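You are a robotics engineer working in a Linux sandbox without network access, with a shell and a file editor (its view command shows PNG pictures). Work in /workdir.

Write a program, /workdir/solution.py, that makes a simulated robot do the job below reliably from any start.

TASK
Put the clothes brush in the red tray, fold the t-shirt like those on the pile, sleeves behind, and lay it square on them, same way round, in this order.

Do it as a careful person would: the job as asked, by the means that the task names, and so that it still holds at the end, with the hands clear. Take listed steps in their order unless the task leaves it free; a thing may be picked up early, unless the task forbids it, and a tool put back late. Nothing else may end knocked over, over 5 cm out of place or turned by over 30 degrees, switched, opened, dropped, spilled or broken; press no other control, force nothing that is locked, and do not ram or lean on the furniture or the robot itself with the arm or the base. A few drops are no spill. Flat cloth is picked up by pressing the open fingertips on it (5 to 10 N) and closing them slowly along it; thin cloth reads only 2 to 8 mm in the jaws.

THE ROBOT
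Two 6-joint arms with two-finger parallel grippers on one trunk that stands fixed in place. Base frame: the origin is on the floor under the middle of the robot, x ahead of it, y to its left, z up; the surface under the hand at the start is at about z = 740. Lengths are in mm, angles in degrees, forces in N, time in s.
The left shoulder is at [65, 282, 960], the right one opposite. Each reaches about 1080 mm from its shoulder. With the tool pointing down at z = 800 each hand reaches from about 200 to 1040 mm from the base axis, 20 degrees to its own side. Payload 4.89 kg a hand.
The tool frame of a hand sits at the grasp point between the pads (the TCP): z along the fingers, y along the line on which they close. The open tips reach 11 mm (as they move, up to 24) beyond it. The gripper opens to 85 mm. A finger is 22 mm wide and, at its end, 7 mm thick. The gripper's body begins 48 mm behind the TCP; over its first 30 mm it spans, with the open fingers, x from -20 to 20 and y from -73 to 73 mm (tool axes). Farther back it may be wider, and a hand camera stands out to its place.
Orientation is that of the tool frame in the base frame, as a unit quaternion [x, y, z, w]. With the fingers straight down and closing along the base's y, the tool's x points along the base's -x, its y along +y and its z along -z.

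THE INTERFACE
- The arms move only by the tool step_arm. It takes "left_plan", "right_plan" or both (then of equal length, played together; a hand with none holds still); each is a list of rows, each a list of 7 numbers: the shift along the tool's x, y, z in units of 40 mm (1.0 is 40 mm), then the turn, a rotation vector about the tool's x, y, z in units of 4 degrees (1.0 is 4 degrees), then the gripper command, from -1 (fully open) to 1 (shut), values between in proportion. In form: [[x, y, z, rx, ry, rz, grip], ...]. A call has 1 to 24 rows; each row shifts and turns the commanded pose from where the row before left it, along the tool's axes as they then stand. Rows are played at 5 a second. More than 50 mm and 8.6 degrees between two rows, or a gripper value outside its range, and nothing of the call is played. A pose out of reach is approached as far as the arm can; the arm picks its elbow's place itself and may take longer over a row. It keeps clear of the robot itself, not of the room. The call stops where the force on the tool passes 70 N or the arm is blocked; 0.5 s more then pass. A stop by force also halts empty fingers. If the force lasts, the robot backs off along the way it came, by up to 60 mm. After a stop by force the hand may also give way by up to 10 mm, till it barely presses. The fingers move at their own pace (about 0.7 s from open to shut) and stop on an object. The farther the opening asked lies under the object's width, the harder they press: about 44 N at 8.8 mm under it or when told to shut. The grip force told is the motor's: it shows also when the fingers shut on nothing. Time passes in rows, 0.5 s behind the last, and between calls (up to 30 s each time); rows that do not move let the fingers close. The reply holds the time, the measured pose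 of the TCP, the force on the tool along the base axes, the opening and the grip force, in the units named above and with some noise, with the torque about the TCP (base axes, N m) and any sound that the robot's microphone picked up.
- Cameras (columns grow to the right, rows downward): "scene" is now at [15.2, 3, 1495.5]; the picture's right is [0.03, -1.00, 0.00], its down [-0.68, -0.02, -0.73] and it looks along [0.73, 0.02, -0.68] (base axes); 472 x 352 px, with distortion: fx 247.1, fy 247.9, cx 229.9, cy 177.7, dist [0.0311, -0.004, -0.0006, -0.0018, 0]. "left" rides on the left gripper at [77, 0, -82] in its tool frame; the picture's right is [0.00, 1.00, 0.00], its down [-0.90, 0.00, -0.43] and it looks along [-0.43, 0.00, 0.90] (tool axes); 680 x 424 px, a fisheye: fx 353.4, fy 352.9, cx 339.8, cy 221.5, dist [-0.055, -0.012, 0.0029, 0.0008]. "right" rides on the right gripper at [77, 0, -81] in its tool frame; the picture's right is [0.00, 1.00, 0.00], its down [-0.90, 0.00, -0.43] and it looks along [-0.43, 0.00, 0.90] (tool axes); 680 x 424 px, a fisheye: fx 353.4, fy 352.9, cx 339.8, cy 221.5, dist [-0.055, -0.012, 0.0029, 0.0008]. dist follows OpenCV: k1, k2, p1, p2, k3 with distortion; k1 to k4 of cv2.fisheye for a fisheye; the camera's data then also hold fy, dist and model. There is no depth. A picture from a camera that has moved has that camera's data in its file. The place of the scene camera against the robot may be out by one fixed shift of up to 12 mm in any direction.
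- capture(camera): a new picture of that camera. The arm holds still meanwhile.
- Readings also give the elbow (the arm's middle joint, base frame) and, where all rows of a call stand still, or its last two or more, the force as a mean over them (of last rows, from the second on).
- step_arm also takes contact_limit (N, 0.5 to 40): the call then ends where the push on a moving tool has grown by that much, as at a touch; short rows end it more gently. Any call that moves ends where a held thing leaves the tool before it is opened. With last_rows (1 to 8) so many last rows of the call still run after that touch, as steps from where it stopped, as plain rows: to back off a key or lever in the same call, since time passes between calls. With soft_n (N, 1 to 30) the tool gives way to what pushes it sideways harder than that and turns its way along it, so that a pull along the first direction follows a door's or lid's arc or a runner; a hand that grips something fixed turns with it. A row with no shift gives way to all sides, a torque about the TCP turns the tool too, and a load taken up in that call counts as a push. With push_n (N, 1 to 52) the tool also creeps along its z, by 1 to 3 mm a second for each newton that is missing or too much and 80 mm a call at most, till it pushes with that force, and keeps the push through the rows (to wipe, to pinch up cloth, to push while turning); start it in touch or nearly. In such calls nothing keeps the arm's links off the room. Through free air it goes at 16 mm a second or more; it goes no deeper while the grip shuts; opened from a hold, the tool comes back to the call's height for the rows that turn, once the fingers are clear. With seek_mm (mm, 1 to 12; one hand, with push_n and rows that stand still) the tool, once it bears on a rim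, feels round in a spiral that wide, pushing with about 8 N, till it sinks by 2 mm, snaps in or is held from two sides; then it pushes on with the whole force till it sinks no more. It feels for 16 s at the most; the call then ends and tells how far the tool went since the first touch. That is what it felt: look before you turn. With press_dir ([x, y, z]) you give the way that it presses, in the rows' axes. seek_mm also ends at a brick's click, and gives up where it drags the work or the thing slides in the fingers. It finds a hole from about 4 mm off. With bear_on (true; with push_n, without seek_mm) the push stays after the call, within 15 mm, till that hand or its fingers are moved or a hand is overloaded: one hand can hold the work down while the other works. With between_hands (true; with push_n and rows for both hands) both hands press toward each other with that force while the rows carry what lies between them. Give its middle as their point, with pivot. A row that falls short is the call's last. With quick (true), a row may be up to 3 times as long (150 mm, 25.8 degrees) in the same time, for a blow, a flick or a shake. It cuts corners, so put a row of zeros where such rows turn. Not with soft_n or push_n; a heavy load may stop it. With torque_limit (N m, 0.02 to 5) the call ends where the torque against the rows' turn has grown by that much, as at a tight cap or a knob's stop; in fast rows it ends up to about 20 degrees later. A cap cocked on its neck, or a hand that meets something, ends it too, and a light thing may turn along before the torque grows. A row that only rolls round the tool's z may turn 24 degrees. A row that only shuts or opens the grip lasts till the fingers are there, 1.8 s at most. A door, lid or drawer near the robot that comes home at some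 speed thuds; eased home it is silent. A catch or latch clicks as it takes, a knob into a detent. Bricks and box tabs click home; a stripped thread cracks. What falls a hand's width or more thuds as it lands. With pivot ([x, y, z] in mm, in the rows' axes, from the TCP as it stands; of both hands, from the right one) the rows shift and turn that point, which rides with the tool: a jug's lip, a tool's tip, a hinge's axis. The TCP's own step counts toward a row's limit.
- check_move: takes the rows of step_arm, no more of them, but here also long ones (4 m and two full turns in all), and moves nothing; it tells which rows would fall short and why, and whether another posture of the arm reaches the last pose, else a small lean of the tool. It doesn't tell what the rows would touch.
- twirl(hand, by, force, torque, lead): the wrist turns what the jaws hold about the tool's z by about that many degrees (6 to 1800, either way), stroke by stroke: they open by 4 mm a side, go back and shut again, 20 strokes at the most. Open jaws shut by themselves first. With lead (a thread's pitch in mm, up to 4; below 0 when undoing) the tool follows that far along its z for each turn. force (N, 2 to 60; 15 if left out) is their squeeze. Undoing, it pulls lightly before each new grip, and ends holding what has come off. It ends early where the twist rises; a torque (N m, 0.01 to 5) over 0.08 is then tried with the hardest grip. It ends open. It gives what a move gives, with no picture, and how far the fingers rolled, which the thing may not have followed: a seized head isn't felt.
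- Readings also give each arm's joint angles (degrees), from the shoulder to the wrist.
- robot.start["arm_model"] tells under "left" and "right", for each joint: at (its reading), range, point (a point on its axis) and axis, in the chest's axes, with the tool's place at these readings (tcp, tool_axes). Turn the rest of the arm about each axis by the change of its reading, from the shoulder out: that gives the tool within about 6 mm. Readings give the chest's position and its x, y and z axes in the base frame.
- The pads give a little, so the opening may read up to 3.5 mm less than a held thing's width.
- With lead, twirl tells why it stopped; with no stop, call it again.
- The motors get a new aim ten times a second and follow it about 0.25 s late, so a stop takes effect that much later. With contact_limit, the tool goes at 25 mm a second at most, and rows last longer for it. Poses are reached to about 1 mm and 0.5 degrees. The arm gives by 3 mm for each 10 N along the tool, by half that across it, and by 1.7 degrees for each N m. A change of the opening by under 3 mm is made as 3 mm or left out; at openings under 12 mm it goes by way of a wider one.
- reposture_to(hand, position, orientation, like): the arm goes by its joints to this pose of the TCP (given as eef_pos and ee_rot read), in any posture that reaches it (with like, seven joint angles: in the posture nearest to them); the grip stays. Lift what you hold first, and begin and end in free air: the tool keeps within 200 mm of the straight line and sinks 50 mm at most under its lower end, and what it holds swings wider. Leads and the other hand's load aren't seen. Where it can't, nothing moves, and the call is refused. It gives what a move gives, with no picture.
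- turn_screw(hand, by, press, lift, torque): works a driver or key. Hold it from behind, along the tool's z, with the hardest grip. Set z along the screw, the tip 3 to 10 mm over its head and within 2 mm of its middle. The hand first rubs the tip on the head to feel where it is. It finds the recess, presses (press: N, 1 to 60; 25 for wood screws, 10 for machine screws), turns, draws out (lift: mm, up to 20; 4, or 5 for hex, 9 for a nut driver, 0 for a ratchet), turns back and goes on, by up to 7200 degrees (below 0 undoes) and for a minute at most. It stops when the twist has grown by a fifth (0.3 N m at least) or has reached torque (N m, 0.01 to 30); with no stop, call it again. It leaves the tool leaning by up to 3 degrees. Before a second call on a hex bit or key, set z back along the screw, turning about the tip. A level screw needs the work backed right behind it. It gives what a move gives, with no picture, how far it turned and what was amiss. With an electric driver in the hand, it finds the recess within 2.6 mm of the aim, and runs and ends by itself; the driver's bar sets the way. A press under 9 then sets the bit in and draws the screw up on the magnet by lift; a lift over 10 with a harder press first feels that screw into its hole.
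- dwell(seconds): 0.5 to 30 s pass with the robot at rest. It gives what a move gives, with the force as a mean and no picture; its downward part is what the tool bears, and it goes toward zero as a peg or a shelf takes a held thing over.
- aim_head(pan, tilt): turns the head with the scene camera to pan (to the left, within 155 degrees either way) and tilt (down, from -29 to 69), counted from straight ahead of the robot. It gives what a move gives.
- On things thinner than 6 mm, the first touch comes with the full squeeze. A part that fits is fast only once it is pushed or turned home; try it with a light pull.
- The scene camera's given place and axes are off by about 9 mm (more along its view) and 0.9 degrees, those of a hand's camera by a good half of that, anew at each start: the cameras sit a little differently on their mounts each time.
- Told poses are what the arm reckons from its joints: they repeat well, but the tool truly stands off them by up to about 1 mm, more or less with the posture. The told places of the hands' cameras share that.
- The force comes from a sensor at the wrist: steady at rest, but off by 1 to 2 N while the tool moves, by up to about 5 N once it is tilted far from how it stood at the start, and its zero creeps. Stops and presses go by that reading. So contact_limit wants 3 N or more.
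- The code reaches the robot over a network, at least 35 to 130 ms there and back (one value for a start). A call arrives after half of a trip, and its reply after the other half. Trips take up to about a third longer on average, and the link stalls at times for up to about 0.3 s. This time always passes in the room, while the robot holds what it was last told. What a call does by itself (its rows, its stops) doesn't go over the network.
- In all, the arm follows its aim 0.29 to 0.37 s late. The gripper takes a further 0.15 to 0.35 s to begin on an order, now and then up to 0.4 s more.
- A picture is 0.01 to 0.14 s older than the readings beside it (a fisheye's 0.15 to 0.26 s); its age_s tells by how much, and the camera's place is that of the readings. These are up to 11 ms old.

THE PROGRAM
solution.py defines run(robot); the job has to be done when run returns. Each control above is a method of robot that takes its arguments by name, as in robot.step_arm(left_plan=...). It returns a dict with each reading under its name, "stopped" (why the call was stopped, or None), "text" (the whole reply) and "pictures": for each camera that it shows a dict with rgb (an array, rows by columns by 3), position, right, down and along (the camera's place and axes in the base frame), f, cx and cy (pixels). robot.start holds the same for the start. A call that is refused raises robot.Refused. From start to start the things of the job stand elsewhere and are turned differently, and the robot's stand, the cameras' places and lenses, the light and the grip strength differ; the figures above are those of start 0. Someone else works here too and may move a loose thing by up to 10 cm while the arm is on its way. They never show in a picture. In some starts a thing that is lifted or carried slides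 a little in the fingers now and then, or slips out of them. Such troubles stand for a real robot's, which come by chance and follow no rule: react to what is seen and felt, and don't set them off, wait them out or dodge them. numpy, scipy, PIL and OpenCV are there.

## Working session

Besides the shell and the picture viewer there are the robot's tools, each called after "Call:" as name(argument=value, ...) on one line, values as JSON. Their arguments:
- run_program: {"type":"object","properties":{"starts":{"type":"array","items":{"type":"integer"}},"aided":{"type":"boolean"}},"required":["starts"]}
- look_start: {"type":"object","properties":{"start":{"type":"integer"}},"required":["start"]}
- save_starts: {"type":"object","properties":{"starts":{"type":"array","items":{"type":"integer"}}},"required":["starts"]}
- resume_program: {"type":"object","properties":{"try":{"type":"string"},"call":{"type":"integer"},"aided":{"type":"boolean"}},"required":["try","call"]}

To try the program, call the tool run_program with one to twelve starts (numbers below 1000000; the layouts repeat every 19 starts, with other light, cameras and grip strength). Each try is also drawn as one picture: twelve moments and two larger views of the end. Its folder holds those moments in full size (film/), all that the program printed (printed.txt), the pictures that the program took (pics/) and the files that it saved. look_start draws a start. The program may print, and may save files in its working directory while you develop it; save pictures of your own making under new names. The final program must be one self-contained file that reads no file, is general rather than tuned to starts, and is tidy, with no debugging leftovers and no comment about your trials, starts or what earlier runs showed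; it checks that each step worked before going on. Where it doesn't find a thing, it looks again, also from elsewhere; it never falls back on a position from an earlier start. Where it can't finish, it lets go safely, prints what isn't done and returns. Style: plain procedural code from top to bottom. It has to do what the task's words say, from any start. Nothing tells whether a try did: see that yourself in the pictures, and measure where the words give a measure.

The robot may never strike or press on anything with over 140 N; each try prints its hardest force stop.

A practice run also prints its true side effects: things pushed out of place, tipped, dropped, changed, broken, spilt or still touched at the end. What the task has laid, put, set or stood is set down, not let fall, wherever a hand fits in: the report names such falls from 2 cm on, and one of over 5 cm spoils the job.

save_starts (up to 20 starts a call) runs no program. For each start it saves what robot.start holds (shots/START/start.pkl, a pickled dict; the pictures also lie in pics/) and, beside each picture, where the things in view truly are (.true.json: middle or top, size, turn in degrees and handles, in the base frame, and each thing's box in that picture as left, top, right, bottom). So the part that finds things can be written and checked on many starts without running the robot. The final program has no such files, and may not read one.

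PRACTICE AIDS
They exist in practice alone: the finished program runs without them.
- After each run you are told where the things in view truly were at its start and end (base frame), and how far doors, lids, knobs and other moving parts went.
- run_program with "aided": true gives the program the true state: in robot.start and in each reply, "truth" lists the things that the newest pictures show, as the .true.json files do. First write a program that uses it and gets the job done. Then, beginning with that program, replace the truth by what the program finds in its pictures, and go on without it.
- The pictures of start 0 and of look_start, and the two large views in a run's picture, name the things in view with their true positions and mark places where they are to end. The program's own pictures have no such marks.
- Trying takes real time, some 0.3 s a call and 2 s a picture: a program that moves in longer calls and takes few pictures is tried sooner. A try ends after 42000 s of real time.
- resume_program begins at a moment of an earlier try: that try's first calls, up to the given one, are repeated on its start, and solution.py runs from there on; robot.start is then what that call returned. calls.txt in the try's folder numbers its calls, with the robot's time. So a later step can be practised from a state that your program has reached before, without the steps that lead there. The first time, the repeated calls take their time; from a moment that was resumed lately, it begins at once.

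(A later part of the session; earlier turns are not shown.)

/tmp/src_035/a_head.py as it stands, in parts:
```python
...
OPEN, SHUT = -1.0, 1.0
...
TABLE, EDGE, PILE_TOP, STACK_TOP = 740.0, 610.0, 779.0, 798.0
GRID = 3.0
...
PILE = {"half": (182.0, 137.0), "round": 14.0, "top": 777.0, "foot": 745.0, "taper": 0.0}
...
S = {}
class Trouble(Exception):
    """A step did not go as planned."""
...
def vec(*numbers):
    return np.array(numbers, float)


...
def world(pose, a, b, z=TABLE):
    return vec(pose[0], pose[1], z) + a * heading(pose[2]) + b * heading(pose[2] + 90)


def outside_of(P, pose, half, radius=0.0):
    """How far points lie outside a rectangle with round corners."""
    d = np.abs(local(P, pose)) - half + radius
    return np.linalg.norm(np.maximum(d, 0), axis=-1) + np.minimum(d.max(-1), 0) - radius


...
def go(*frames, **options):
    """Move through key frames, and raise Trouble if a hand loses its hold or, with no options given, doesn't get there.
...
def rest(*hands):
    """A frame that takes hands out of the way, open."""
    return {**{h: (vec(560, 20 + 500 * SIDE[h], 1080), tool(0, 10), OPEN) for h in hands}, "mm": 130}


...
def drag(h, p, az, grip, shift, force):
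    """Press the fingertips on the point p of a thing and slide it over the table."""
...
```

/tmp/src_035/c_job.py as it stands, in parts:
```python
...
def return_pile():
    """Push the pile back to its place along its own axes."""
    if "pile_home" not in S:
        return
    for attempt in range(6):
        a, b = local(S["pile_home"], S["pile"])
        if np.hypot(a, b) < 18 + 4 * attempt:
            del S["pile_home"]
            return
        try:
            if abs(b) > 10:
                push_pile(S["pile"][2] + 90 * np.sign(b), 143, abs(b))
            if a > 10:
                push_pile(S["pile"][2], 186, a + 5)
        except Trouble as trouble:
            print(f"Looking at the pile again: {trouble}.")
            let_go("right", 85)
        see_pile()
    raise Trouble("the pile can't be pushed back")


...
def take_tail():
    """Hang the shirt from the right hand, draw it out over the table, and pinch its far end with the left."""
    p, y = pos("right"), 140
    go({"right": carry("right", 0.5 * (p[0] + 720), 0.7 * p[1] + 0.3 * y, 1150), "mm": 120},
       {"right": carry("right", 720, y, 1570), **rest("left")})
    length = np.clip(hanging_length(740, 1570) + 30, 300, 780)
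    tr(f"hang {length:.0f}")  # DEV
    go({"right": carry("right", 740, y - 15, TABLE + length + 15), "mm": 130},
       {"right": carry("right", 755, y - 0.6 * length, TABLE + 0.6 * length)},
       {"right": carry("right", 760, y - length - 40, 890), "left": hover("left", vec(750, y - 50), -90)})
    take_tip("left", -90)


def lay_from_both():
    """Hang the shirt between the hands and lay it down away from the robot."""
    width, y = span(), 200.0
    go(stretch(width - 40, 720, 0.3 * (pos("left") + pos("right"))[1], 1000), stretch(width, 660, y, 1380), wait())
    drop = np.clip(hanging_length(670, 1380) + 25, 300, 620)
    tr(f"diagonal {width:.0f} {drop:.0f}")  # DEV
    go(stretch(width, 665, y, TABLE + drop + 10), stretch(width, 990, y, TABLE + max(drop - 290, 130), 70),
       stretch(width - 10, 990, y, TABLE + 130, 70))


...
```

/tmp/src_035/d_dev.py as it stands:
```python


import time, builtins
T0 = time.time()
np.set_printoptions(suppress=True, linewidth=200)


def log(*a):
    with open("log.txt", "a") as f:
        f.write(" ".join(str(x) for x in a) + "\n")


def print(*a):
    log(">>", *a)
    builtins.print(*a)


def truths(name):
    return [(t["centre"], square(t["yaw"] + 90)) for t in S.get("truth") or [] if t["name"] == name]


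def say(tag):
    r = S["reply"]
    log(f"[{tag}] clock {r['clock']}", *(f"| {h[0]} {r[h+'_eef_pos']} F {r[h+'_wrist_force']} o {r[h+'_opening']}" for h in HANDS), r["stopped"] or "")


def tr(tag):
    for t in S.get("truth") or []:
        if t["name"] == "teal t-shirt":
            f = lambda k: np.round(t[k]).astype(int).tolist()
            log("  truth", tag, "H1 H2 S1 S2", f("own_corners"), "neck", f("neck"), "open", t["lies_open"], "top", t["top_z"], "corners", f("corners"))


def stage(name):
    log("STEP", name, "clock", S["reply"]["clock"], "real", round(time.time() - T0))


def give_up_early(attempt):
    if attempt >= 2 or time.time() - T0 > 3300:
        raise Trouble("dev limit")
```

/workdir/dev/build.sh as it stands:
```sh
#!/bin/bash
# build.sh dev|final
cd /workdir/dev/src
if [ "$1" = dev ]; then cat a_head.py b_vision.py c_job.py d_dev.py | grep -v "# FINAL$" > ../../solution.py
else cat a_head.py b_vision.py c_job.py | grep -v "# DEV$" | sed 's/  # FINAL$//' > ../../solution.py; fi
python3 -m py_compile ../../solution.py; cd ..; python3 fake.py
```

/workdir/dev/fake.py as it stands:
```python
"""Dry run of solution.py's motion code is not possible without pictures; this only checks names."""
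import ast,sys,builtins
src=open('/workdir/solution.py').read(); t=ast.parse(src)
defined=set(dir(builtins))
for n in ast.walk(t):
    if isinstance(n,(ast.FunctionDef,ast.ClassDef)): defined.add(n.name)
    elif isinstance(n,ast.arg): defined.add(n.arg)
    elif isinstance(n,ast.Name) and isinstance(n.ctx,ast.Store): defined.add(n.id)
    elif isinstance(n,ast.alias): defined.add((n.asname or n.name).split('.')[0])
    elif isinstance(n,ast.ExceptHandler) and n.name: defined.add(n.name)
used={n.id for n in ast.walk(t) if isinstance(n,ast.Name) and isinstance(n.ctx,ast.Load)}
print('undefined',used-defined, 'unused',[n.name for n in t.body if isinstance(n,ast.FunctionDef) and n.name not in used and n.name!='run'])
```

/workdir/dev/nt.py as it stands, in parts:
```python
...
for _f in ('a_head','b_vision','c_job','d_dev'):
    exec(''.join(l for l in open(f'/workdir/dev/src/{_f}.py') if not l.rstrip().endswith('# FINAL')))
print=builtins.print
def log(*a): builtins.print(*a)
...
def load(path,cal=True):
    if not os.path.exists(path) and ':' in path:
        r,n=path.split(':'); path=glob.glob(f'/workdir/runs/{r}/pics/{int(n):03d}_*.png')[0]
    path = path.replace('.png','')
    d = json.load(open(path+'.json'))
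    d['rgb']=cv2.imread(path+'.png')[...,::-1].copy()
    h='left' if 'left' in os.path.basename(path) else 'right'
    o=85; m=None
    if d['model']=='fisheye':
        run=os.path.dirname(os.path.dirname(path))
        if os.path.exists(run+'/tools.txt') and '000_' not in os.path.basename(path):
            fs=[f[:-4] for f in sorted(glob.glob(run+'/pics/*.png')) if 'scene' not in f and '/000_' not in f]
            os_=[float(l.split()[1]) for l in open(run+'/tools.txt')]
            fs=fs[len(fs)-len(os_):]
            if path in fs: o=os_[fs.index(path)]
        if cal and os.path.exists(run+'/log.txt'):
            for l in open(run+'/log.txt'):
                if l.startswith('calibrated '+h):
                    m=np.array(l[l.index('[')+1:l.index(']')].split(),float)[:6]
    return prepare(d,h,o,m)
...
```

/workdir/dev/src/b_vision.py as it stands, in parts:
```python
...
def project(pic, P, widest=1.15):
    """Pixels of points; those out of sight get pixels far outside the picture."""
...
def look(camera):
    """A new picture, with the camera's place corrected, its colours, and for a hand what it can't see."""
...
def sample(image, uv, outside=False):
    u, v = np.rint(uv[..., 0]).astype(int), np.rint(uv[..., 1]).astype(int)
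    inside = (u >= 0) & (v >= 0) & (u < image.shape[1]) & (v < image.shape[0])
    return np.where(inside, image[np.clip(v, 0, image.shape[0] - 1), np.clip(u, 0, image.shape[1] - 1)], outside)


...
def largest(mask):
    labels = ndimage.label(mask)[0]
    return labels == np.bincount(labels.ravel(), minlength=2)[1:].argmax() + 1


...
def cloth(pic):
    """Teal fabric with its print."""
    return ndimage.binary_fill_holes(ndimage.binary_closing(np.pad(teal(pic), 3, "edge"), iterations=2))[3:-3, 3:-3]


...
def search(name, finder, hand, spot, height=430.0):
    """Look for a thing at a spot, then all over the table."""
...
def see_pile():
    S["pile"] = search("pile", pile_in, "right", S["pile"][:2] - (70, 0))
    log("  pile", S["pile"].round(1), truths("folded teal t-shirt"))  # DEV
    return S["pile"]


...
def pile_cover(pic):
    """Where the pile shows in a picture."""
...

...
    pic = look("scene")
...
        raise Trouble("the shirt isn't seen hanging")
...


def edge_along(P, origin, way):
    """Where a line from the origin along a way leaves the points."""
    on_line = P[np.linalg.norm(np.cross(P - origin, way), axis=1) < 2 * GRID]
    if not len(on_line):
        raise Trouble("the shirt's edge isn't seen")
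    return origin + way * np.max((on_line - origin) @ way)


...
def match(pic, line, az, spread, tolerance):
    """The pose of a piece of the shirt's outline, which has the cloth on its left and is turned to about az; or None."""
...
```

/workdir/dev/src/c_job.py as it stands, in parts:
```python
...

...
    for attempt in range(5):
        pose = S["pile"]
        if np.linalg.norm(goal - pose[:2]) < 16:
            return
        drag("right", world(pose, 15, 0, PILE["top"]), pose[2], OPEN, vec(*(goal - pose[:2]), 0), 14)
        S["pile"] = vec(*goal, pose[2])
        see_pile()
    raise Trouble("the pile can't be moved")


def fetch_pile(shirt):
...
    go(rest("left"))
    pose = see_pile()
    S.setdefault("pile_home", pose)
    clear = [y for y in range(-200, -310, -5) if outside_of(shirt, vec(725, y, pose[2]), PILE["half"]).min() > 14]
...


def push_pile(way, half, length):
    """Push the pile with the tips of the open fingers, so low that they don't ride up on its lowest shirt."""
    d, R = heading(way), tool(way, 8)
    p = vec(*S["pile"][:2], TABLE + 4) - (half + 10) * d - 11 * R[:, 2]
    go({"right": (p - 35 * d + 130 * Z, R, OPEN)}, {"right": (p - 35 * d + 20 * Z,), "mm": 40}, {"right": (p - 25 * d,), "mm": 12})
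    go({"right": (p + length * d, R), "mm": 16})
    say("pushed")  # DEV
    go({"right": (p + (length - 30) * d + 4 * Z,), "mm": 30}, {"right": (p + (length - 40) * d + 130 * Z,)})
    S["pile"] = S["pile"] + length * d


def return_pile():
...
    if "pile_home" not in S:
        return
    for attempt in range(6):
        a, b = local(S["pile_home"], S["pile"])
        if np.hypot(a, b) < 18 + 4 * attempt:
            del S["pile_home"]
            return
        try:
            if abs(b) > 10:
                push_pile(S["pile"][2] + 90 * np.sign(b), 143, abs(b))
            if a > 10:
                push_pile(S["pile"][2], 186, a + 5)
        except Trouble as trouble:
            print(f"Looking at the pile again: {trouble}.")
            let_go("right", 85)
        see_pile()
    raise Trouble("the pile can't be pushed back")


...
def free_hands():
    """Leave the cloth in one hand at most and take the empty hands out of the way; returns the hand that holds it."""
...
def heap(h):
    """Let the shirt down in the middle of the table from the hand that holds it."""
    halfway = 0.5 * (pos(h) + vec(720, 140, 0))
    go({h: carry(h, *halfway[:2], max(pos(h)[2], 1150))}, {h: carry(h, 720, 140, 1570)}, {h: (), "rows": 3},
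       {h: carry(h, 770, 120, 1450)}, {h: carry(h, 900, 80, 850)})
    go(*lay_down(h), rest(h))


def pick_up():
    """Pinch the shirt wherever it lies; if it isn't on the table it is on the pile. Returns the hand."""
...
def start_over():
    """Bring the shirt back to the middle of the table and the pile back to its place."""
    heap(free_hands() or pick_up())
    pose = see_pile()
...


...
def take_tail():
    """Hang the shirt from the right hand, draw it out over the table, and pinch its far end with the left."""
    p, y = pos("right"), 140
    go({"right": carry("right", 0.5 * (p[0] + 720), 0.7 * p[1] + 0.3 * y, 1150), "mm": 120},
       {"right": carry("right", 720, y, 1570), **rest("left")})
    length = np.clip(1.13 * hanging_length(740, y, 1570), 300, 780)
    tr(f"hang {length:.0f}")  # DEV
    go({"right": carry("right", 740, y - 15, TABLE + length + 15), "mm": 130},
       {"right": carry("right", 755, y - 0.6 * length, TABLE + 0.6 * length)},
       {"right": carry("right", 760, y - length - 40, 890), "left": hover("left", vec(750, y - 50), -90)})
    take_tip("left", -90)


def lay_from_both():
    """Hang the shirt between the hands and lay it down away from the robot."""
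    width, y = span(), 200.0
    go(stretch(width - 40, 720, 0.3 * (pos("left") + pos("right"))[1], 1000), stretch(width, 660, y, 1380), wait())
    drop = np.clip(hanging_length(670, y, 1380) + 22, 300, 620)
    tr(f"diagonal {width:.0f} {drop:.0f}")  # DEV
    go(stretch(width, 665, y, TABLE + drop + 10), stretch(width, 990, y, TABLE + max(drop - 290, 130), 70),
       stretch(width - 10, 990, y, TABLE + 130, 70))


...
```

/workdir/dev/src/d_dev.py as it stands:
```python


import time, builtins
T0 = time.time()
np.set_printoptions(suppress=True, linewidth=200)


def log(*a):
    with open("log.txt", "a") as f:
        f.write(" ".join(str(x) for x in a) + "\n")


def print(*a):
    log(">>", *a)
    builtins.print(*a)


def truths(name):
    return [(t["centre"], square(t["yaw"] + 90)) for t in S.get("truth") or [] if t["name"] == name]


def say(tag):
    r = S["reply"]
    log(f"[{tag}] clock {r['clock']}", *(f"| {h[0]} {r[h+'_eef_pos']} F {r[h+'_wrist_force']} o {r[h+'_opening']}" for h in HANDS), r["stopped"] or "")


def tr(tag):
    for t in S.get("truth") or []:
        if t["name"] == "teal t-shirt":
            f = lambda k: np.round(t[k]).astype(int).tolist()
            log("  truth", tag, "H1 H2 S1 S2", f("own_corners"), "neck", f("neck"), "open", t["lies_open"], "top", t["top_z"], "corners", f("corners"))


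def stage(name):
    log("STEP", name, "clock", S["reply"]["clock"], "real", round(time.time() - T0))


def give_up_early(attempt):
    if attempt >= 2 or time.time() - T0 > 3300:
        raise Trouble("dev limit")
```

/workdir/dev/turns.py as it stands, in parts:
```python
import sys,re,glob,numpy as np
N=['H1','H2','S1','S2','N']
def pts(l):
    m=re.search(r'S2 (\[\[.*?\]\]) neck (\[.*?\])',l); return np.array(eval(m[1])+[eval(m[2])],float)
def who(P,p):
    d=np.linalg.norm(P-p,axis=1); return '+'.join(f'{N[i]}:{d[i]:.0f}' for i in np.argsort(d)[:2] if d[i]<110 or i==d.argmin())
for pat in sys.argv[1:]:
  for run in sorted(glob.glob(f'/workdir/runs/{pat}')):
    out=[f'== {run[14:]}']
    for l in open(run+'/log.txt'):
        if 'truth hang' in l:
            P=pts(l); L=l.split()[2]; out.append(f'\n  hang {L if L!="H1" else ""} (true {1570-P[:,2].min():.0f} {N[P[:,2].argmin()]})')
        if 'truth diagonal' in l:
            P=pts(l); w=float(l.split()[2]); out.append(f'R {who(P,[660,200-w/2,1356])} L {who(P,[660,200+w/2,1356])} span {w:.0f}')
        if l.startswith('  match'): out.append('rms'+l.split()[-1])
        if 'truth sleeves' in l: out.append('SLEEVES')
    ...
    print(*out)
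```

```bash
cd /workdir/dev; cp -r src /tmp/src_035; python3 - <<'E'
import re
p='src/b_vision.py'; s=open(p).read()
old=s[s.index('def hanging_length'):s.index('def edge_along')]
new='''def hanging_length(x, y, z):
    """How far the shirt hangs down from about this point."""
    pic = look("scene")
    aside, drop = np.meshgrid(np.arange(-420, 421, GRID), np.arange(0, z - TABLE + 100, GRID))
    uv = project(pic, np.stack([np.full_like(drop, x), y + aside, z - drop], -1))
    shirt = largest(ndimage.binary_opening(sample(cloth(pic) & (pic["hsv"][2] < 0.92) & ~pile_cover(pic), uv), iterations=2))
    if shirt.sum() < 200:
        raise Trouble("the shirt isn't seen hanging")
    return drop[shirt].max()


'''
s=s.replace(old,new); open(p,'w').write(s)
p='src/c_job.py'; s=open(p).read()
s=s.replace('np.clip(hanging_length(740, 1570) + 30, 300, 780)','np.clip(1.13 * hanging_length(740, y, 1570), 300, 780)')
s=s.replace('np.clip(hanging_length(670, 1380) + 25, 300, 620)','np.clip(hanging_length(670, y, 1380) + 22, 300, 620)')
old=s[s.index('def fetch_pile'):s.index('def push_pile')]
new='''def slide_pile(goal):
    """Press the open fingertips on the bare pile and slide it to the goal."""
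    for attempt in range(5):
        pose = S["pile"]
        if np.linalg.norm(goal - pose[:2]) < 16:
            return
        drag("right", world(pose, 15, 0, PILE["top"]), pose[2], OPEN, vec(*(goal - pose[:2]), 0), 14)
        S["pile"] = vec(*goal, pose[2])
        see_pile()
    raise Trouble("the pile can't be moved")


def fetch_pile(shirt):
    """Bring the pile beside the shirt, where both hands reach all of it."""
    go(rest("left"))
    pose = see_pile()
    S.setdefault("pile_home", pose)
    clear = [y for y in range(-200, -310, -5) if outside_of(shirt, vec(725, y, pose[2]), PILE["half"]).min() > 14]
    slide_pile(vec(725, max(clear, default=-310)))


'''
s=s.replace(old,new)
s=s.replace('''    heap(free_hands() or pick_up())
    see_pile()
    return_pile()
''','''    heap(free_hands() or pick_up())
    pose = see_pile()
    slide_pile(S.get("pile_home", pose)[:2])
''')
s=s.replace('"""Push the pile back to its place along its own axes."""','"""Push the pile back to its place along its own axes, without touching the shirt on top."""')
open(p,'w').write(s)
E
cat > /tmp/h.py <<'E'
import sys,re; sys.path.insert(0,'/workdir/dev')
from nt import *
import nt
for run in sorted(glob.glob('/workdir/runs/032_*')+glob.glob('/workdir/runs/027_*')):
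    L=open(run+'/log.txt').read().split('\n')
    piles=[l for l in L if l.startswith('  pile')]
    S['pile']=np.array(piles[0][piles[0].index('[')+1:piles[0].index(']')].split(),float)
    tags=[l for l in L if re.match(r'  truth (hang|diagonal|sleeves|across|line|unpressed|trouble|end)',l)]
    pics=[f for f in sorted(glob.glob(run+'/pics/*scene.png'))][1:]
    out=[]
    if len(tags)!=len(pics): print(run,len(tags),len(pics))
    for t,f in zip(tags,pics):
        w=t.split()
        if w[1] in('hang','diagonal'):
            pic=load(f); nt.look=lambda c:pic
            m=re.search(r'S2 (\[\[.*?\]\]) neck (\[.*?\])',t); P=np.array(eval(m[1])+[eval(m[2])],float)
            try:
                if w[1]=='hang': out.append(f"H {w[2]}->{min(780,1.13*nt.hanging_length(740,140,1570)):.0f}({1570-P[:,2].min():.0f})")
                else: out.append(f"D {w[3]}->{nt.hanging_length(670,200,1380)+22:.0f}({1380-P[:,2].min():.0f})")
            except Trouble as e: out.append(str(e))
    print(run[14:],*out)
E
python3 /tmp/h.py
```

```text
027_start2 H 727->780(710) D 480->481(468)
027_start3 H 780->780(726) D 487->490(477)
027_start4 H 407->431(356) D 447->448(384) H 678->739(712) D 524->526(496)
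027_start5 H 443->471(389) D 478->481(401) H 758->780(726) D 538->541(496) H 621->675(587) D 415->418(375) H 657->715(706) D 497->499(456) H 780->780(765) D 505->508(482)
027_start6 H 710->773(704) D 488->490(473)
027_start8 H 717->780(718) D 502->505(469)
032_start1 H 427->454(389) D 369->370(383) H 647->702(698) D 488->490(449) H 757->780(755) D 500->502(485) H 513->549(544) D 430->433(404) H 726->780(743) D 509->511(503) H 699->763(718) D 578->580(535) H 688->749(603) D 356->358(324) H 563->607(517) D 307->310(285) H 780->780(782) D 532->535(521)
032_start10 H 386->407(363) D 420->421(384) H 723->780(708) D 484->487(475)
032_start12 H 732->780(708) D 480->481(467) H 659->715(658) D 327->328(311) H 780->780(780) D 479->481(485) H 723->780(730) D 412->412(389) H 780->780(771) D 510->511(489) H 689->753(733) D 404->406(377) H 515->553(510) D 547->550(510)
032_start15 H 780->407(360) H 530->570(536) D 546->547(534) H 748->780(731) D 379->379(364) H 780->780(774) D 504->505(496) H 678->739(733) D 370->370(372) H 780->780(781) D 443->445(433) H 696->759(716) D 420->421(414)
032_start16 H 396->420(369) D 422->424(383) H 648->705(720) D 300->256(202) H 689->749(673) D 407->409(374) H 780->780(763) D 500->502(507) H 760->780(771) D 482->484(489)
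032_start7 H 424->451(385) D 436->439(395) H 749->780(737) D 480->484(491) H 586->634(619) D 419->421(394) H 640->695(703) D 494->496(471) H 780->780(756) D 481->484(484)
```

```bash
cd /workdir/dev; sed -i 's/attempt >= 2 or time.time() - T0 > 3300/attempt >= 3 or time.time() - T0 > 5500/' src/d_dev.py; ./build.sh dev
```

```text
undefined set() unused []
```

Call:
run_program(starts=[28,30,32,33,36,37], aided=true)

```text
start 28: the program ran to its end; ended at 300 s after 154 calls; force stops 0; side effects: none; picture: runs/036_start28/film.png
truly, at the start (base frame, mm): clothes brush middle [847.0, -338.0, 795.0], turned -83.0 degrees; tee caddy top [781.0, 449.0, 744.0], turned -94.0 degrees; teal t-shirt middle [893.0, -12.0, 784.0], its own corners (two of the hem, then the upper outer ends) [[885.0, 82.0, 743.0], [911.0, -23.0, 742.0], [767.0, 68.0, 752.0], [952.0, 57.0, 741.0]], the middle of its top edge [861.0, -121.0, 744.0], 12% lying open; folded teal t-shirt middle [856.0, -357.0, 769.0], turned -97.0 degrees; red tray middle [781.0, 449.0, 757.0], turned -94.0 degrees; folded teal t-shirt middle [850.0, -350.0, 750.0], turned -99.0 degrees
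truly, at the end (base frame, mm): clothes brush middle [787.0, 470.0, 760.0], turned -95.0 degrees; tee caddy top [783.0, 447.0, 744.0], turned -93.0 degrees; teal t-shirt middle [840.0, -348.0, 789.0], its own corners (two of the hem, then the upper outer ends) [[981.0, -347.0, 781.0], [980.0, -439.0, 781.0], [895.0, -309.0, 789.0], [887.0, -379.0, 780.0]], the middle of its top edge [1019.0, -360.0, 781.0], 30% lying open; red tray middle [783.0, 447.0, 757.0], turned -93.0 degrees; folded teal t-shirt middle [860.0, -355.0, 769.0], turned -94.0 degrees
Looking for the brush again: the brush isn't in the hand.
The shirt lies folded on the pile: 3 mm off centre, -1 degrees askew, edges up to 10 mm out.
Done.

start 30: the program ran to its end; ended at 299 s after 147 calls; force stops 0; side effects: none; picture: runs/036_start30/film.png
truly, at the start (base frame, mm): clothes brush middle [869.0, -351.0, 795.0], turned -65.0 degrees; tee caddy top [789.0, 432.0, 744.0], turned -71.0 degrees; teal t-shirt middle [893.0, -12.0, 784.0], its own corners (two of the hem, then the upper outer ends) [[885.0, 82.0, 743.0], [911.0, -22.0, 742.0], [767.0, 69.0, 752.0], [952.0, 57.0, 741.0]], the middle of its top edge [861.0, -121.0, 744.0], 12% lying open
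truly, at the end (base frame, mm): clothes brush middle [787.0, 449.0, 760.0], turned -71.0 degrees; tee caddy top [789.0, 430.0, 744.0], turned -71.0 degrees; teal t-shirt middle [865.0, -369.0, 789.0], its own corners (two of the hem, then the upper outer ends) [[1009.0, -303.0, 781.0], [1015.0, -385.0, 781.0], [894.0, -319.0, 799.0], [926.0, -395.0, 780.0]], the middle of its top edge [1034.0, -326.0, 781.0], 30% lying open; red tray middle [789.0, 430.0, 757.0], turned -71.0 degrees
The shirt lies folded on the pile: 6 mm off centre, -0 degrees askew, edges up to 8 mm out.
Done.

start 32: the program ran to its end; ended at 280 s after 150 calls; force stops 0; side effects: none; picture: runs/036_start32/film.png
truly, at the start (base frame, mm): clothes brush middle [856.0, -364.0, 795.0], turned -66.0 degrees; tee caddy top [831.0, 426.0, 744.0], turned -107.0 degrees; teal t-shirt middle [893.0, -12.0, 784.0], its own corners (two of the hem, then the upper outer ends) [[885.0, 82.0, 743.0], [911.0, -23.0, 742.0], [767.0, 68.0, 752.0], [952.0, 57.0, 741.0]], the middle of its top edge [861.0, -121.0, 744.0], 12% lying open; face cloth middle [638.0, -803.0, 743.0], its own corners [[740.0, -681.0, 744.0], [523.0, -698.0, 743.0], [539.0, -917.0, 743.0], [756.0, -900.0, 743.0]], 100% lying open; brush cap middle [520.0, -960.0, 779.0], turned 180.0 degrees; brush cap middle [465.0, -990.0, 779.0], turned 180.0 degrees; settled polish bottle middle [520.0, -960.0, 765.0], turned 180.0 degrees; settled polish bottle middle [465.0, -990.0, 765.0], turned 180.0 degrees; red tray middle [831.0, 426.0, 757.0], turned -107.0 degrees
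truly, at the end (base frame, mm): clothes brush middle [833.0, 444.0, 760.0], turned -107.0 degrees; tee caddy top [829.0, 426.0, 744.0], turned -107.0 degrees; teal t-shirt middle [837.0, -382.0, 788.0], its own corners (two of the hem, then the upper outer ends) [[972.0, -324.0, 781.0], [990.0, -409.0, 781.0], [883.0, -323.0, 789.0], [891.0, -420.0, 781.0]], the middle of its top edge [1014.0, -352.0, 781.0], 30% lying open; red tray middle [829.0, 426.0, 757.0], turned -107.0 degrees
The shirt lies folded on the pile: 8 mm off centre, 2 degrees askew, edges up to 9 mm out.
Done.

start 33: the program ran to its end; ended at 319 s after 161 calls; force stops 0; side effects: none; picture: runs/036_start33/film.png
truly, at the start (base frame, mm): clothes brush middle [887.0, -389.0, 795.0], turned -64.0 degrees; tee caddy top [833.0, 420.0, 744.0], turned -110.0 degrees; teal t-shirt middle [847.0, -29.0, 784.0], its own corners (two of the hem, then the upper outer ends) [[855.0, -122.0, 743.0], [829.0, -18.0, 742.0], [972.0, -109.0, 752.0], [788.0, -97.0, 741.0]], the middle of its top edge [879.0, 81.0, 744.0], 12% lying open; red tray middle [833.0, 420.0, 757.0], turned -110.0 degrees; folded teal t-shirt middle [901.0, -404.0, 769.0], turned -77.0 degrees; folded teal t-shirt middle [894.0, -399.0, 750.0], turned -80.0 degrees
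truly, at the end (base frame, mm): clothes brush middle [840.0, 436.0, 760.0], turned -109.0 degrees; tee caddy top [833.0, 418.0, 744.0], turned -110.0 degrees; teal t-shirt middle [866.0, -403.0, 790.0], its own corners (two of the hem, then the upper outer ends) [[959.0, -431.0, 782.0], [1027.0, -447.0, 781.0], [912.0, -356.0, 795.0], [928.0, -443.0, 780.0]], the middle of its top edge [1051.0, -360.0, 781.0], 29% lying open; red tray middle [833.0, 418.0, 757.0], turned -110.0 degrees
The shirt lies folded on the pile: 8 mm off centre, 1 degrees askew, edges up to 13 mm out.
Done.

start 36: the program ran to its end; ended at 298 s after 147 calls; force stops 0; side effects: none; picture: runs/036_start36/film.png
truly, at the start (base frame, mm): clothes brush middle [912.0, -358.0, 795.0], turned -68.0 degrees; tee caddy top [829.0, 437.0, 744.0], turned -92.0 degrees; teal t-shirt middle [893.0, -12.0, 784.0], its own corners (two of the hem, then the upper outer ends) [[885.0, 82.0, 743.0], [911.0, -23.0, 742.0], [767.0, 68.0, 752.0], [952.0, 57.0, 741.0]], the middle of its top edge [861.0, -121.0, 744.0], 12% lying open; folded teal t-shirt middle [926.0, -373.0, 769.0], turned -82.0 degrees; folded teal t-shirt middle [919.0, -369.0, 750.0], turned -84.0 degrees; red tray middle [829.0, 437.0, 757.0], turned -92.0 degrees
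truly, at the end (base frame, mm): clothes brush middle [826.0, 445.0, 760.0], turned -92.0 degrees; tee caddy top [826.0, 437.0, 744.0], turned -92.0 degrees; teal t-shirt middle [903.0, -374.0, 790.0], its own corners (two of the hem, then the upper outer ends) [[1049.0, -322.0, 781.0], [1055.0, -405.0, 781.0], [940.0, -324.0, 796.0], [966.0, -408.0, 780.0]], the middle of its top edge [1073.0, -348.0, 781.0], 28% lying open; red tray middle [826.0, 437.0, 757.0], turned -92.0 degrees
The shirt lies folded on the pile: 8 mm off centre, -1 degrees askew, edges up to 6 mm out.
Done.

start 37: the program ran to its end; ended at 532 s after 252 calls; force stops 0; side effects: none; picture: runs/036_start37/film.png
truly, at the start (base frame, mm): clothes brush middle [852.0, -396.0, 795.0], turned -85.0 degrees; tee caddy top [785.0, 425.0, 744.0], turned -116.0 degrees; teal t-shirt middle [893.0, -12.0, 784.0], its own corners (two of the hem, then the upper outer ends) [[885.0, 82.0, 743.0], [911.0, -22.0, 742.0], [767.0, 69.0, 752.0], [952.0, 57.0, 741.0]], the middle of its top edge [861.0, -121.0, 744.0], 12% lying open; red tray middle [785.0, 425.0, 757.0], turned -116.0 degrees; folded teal t-shirt middle [860.0, -415.0, 769.0], turned -99.0 degrees; folded teal t-shirt middle [855.0, -408.0, 750.0], turned -101.0 degrees
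truly, at the end (base frame, mm): clothes brush middle [794.0, 438.0, 761.0], turned -115.0 degrees; tee caddy top [784.0, 424.0, 745.0], turned -116.0 degrees; teal t-shirt middle [982.0, 137.0, 750.0], its own corners (two of the hem, then the upper outer ends) [[675.0, 369.0, 742.0], [700.0, -122.0, 743.0], [1060.0, -201.0, 749.0], [1079.0, 475.0, 747.0]], the middle of its top edge [1016.0, 129.0, 750.0], 64% lying open; red tray middle [785.0, 425.0, 759.0], turned -116.0 degrees; folded teal t-shirt middle [864.0, -413.0, 769.0], turned -98.0 degrees
Looking for the brush again: the hold is lost.
The shirt isn't done yet: the hold is lost.
The shirt isn't done yet: the side seams lie too far away.
The shirt isn't done yet: the side seams lie too far away.
Giving up: dev limit.
Not done: the shirt isn't neatly folded on the pile.
```

```bash
cd /workdir/dev; python3 turns.py '036_*'; grep -h "STEP clear_hands" /workdir/runs/036_*/log.txt
```

```text
== 036_start28 
  >> Looking for the brush again: the brush isn't in the hand. 
  hang 729 (true 717 H1) R S1:15 L H1:30 span 728 rms1.3 SLEEVES rms1.1 rms0.9 hem 622 633 half 359 
  >> The shirt lies folded on the pile: 3 mm off centre, -1 degrees askew, edges up to 10 mm 
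  >> Done.
== 036_start30 
  hang 780 (true 716 H1) R S1:17 L H1:36 span 721 rms1.8 SLEEVES rms0.8 rms1.1 hem 613 634 half 354 
  >> The shirt lies folded on the pile: 6 mm off centre, -0 degrees askew, edges up to 8 mm  
  >> Done.
== 036_start32 
  hang 780 (true 715 H1) R S1:17 L H1:38 span 726 rms1.8 SLEEVES rms0.9 rms1.0 hem 621 626 half 353 
  >> The shirt lies folded on the pile: 8 mm off centre, 2 degrees askew, edges up to 9 mm o 
  >> Done.
== 036_start33 
  hang 444 (true 370 H2) R N:282 L H2:29 span 368 
  hang 780 (true 722 H1) R S1:22 L H1:32 span 744 rms1.1 SLEEVES rms0.9 rms0.8 hem 634 659 half 359 
  >> The shirt lies folded on the pile: 8 mm off centre, 1 degrees askew, edges up to 13 mm  
  >> Done.
== 036_start36 
  hang 725 (true 723 H1) R S1:21 L H1:25 span 723 rms1.0 SLEEVES rms0.9 rms1.0 hem 617 634 half 348 
  >> The shirt lies folded on the pile: 8 mm off centre, -1 degrees askew, edges up to 6 mm  
  >> Done.
== 036_start37 
  >> Looking for the brush again: the hold is lost. 
  hang 702 (true 678 H1) R S1:22 L H1:23 span 712 rms1.3 SLEEVES rms1.2 rms0.9 hem 611 626 half 365 
  >> The shirt isn't done yet: the hold is lost. 
  hang 451 (true 367 S2) R N:282 L H1:35+S2:35 span 346 
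  hang 780 (true 719 H1) R S1:11 L H1:36 span 732 rms1.9 SLEEVES rms1.0 rms1.1 hem 659 693 
  >> The shirt isn't done yet: the side seams lie too far away. 
  hang 383 (true 377 H2) R N:75+H1:104 L H2:201 span 345 
  hang 736 (true 701 H2) R S2:61 L H2:13 span 684 rms2.0 
  hang 763 (true 740 H1) R S1:14 L H1:37 span 736 rms1.4 SLEEVES rms0.8 rms0.9 hem 675 700 
  >> The shirt isn't done yet: the side seams lie too far away. 
  >> Giving up: dev limit. 
  >> Not done: the shirt isn't neatly folded on the pile.
STEP clear_hands clock 250.0 real 2057
STEP clear_hands clock 291.3 real 2175
STEP clear_hands clock 248.8 real 2008
STEP clear_hands clock 290.7 real 2124
STEP clear_hands clock 230.9 real 1945
STEP clear_hands clock 271.8 real 2077
STEP clear_hands clock 268.4 real 2343
STEP clear_hands clock 310.4 real 2496
STEP clear_hands clock 248.4 real 2085
STEP clear_hands clock 288.9 real 2201
STEP clear_hands clock 498.1 real 5581
STEP clear_hands clock 524.7 real 5628
```

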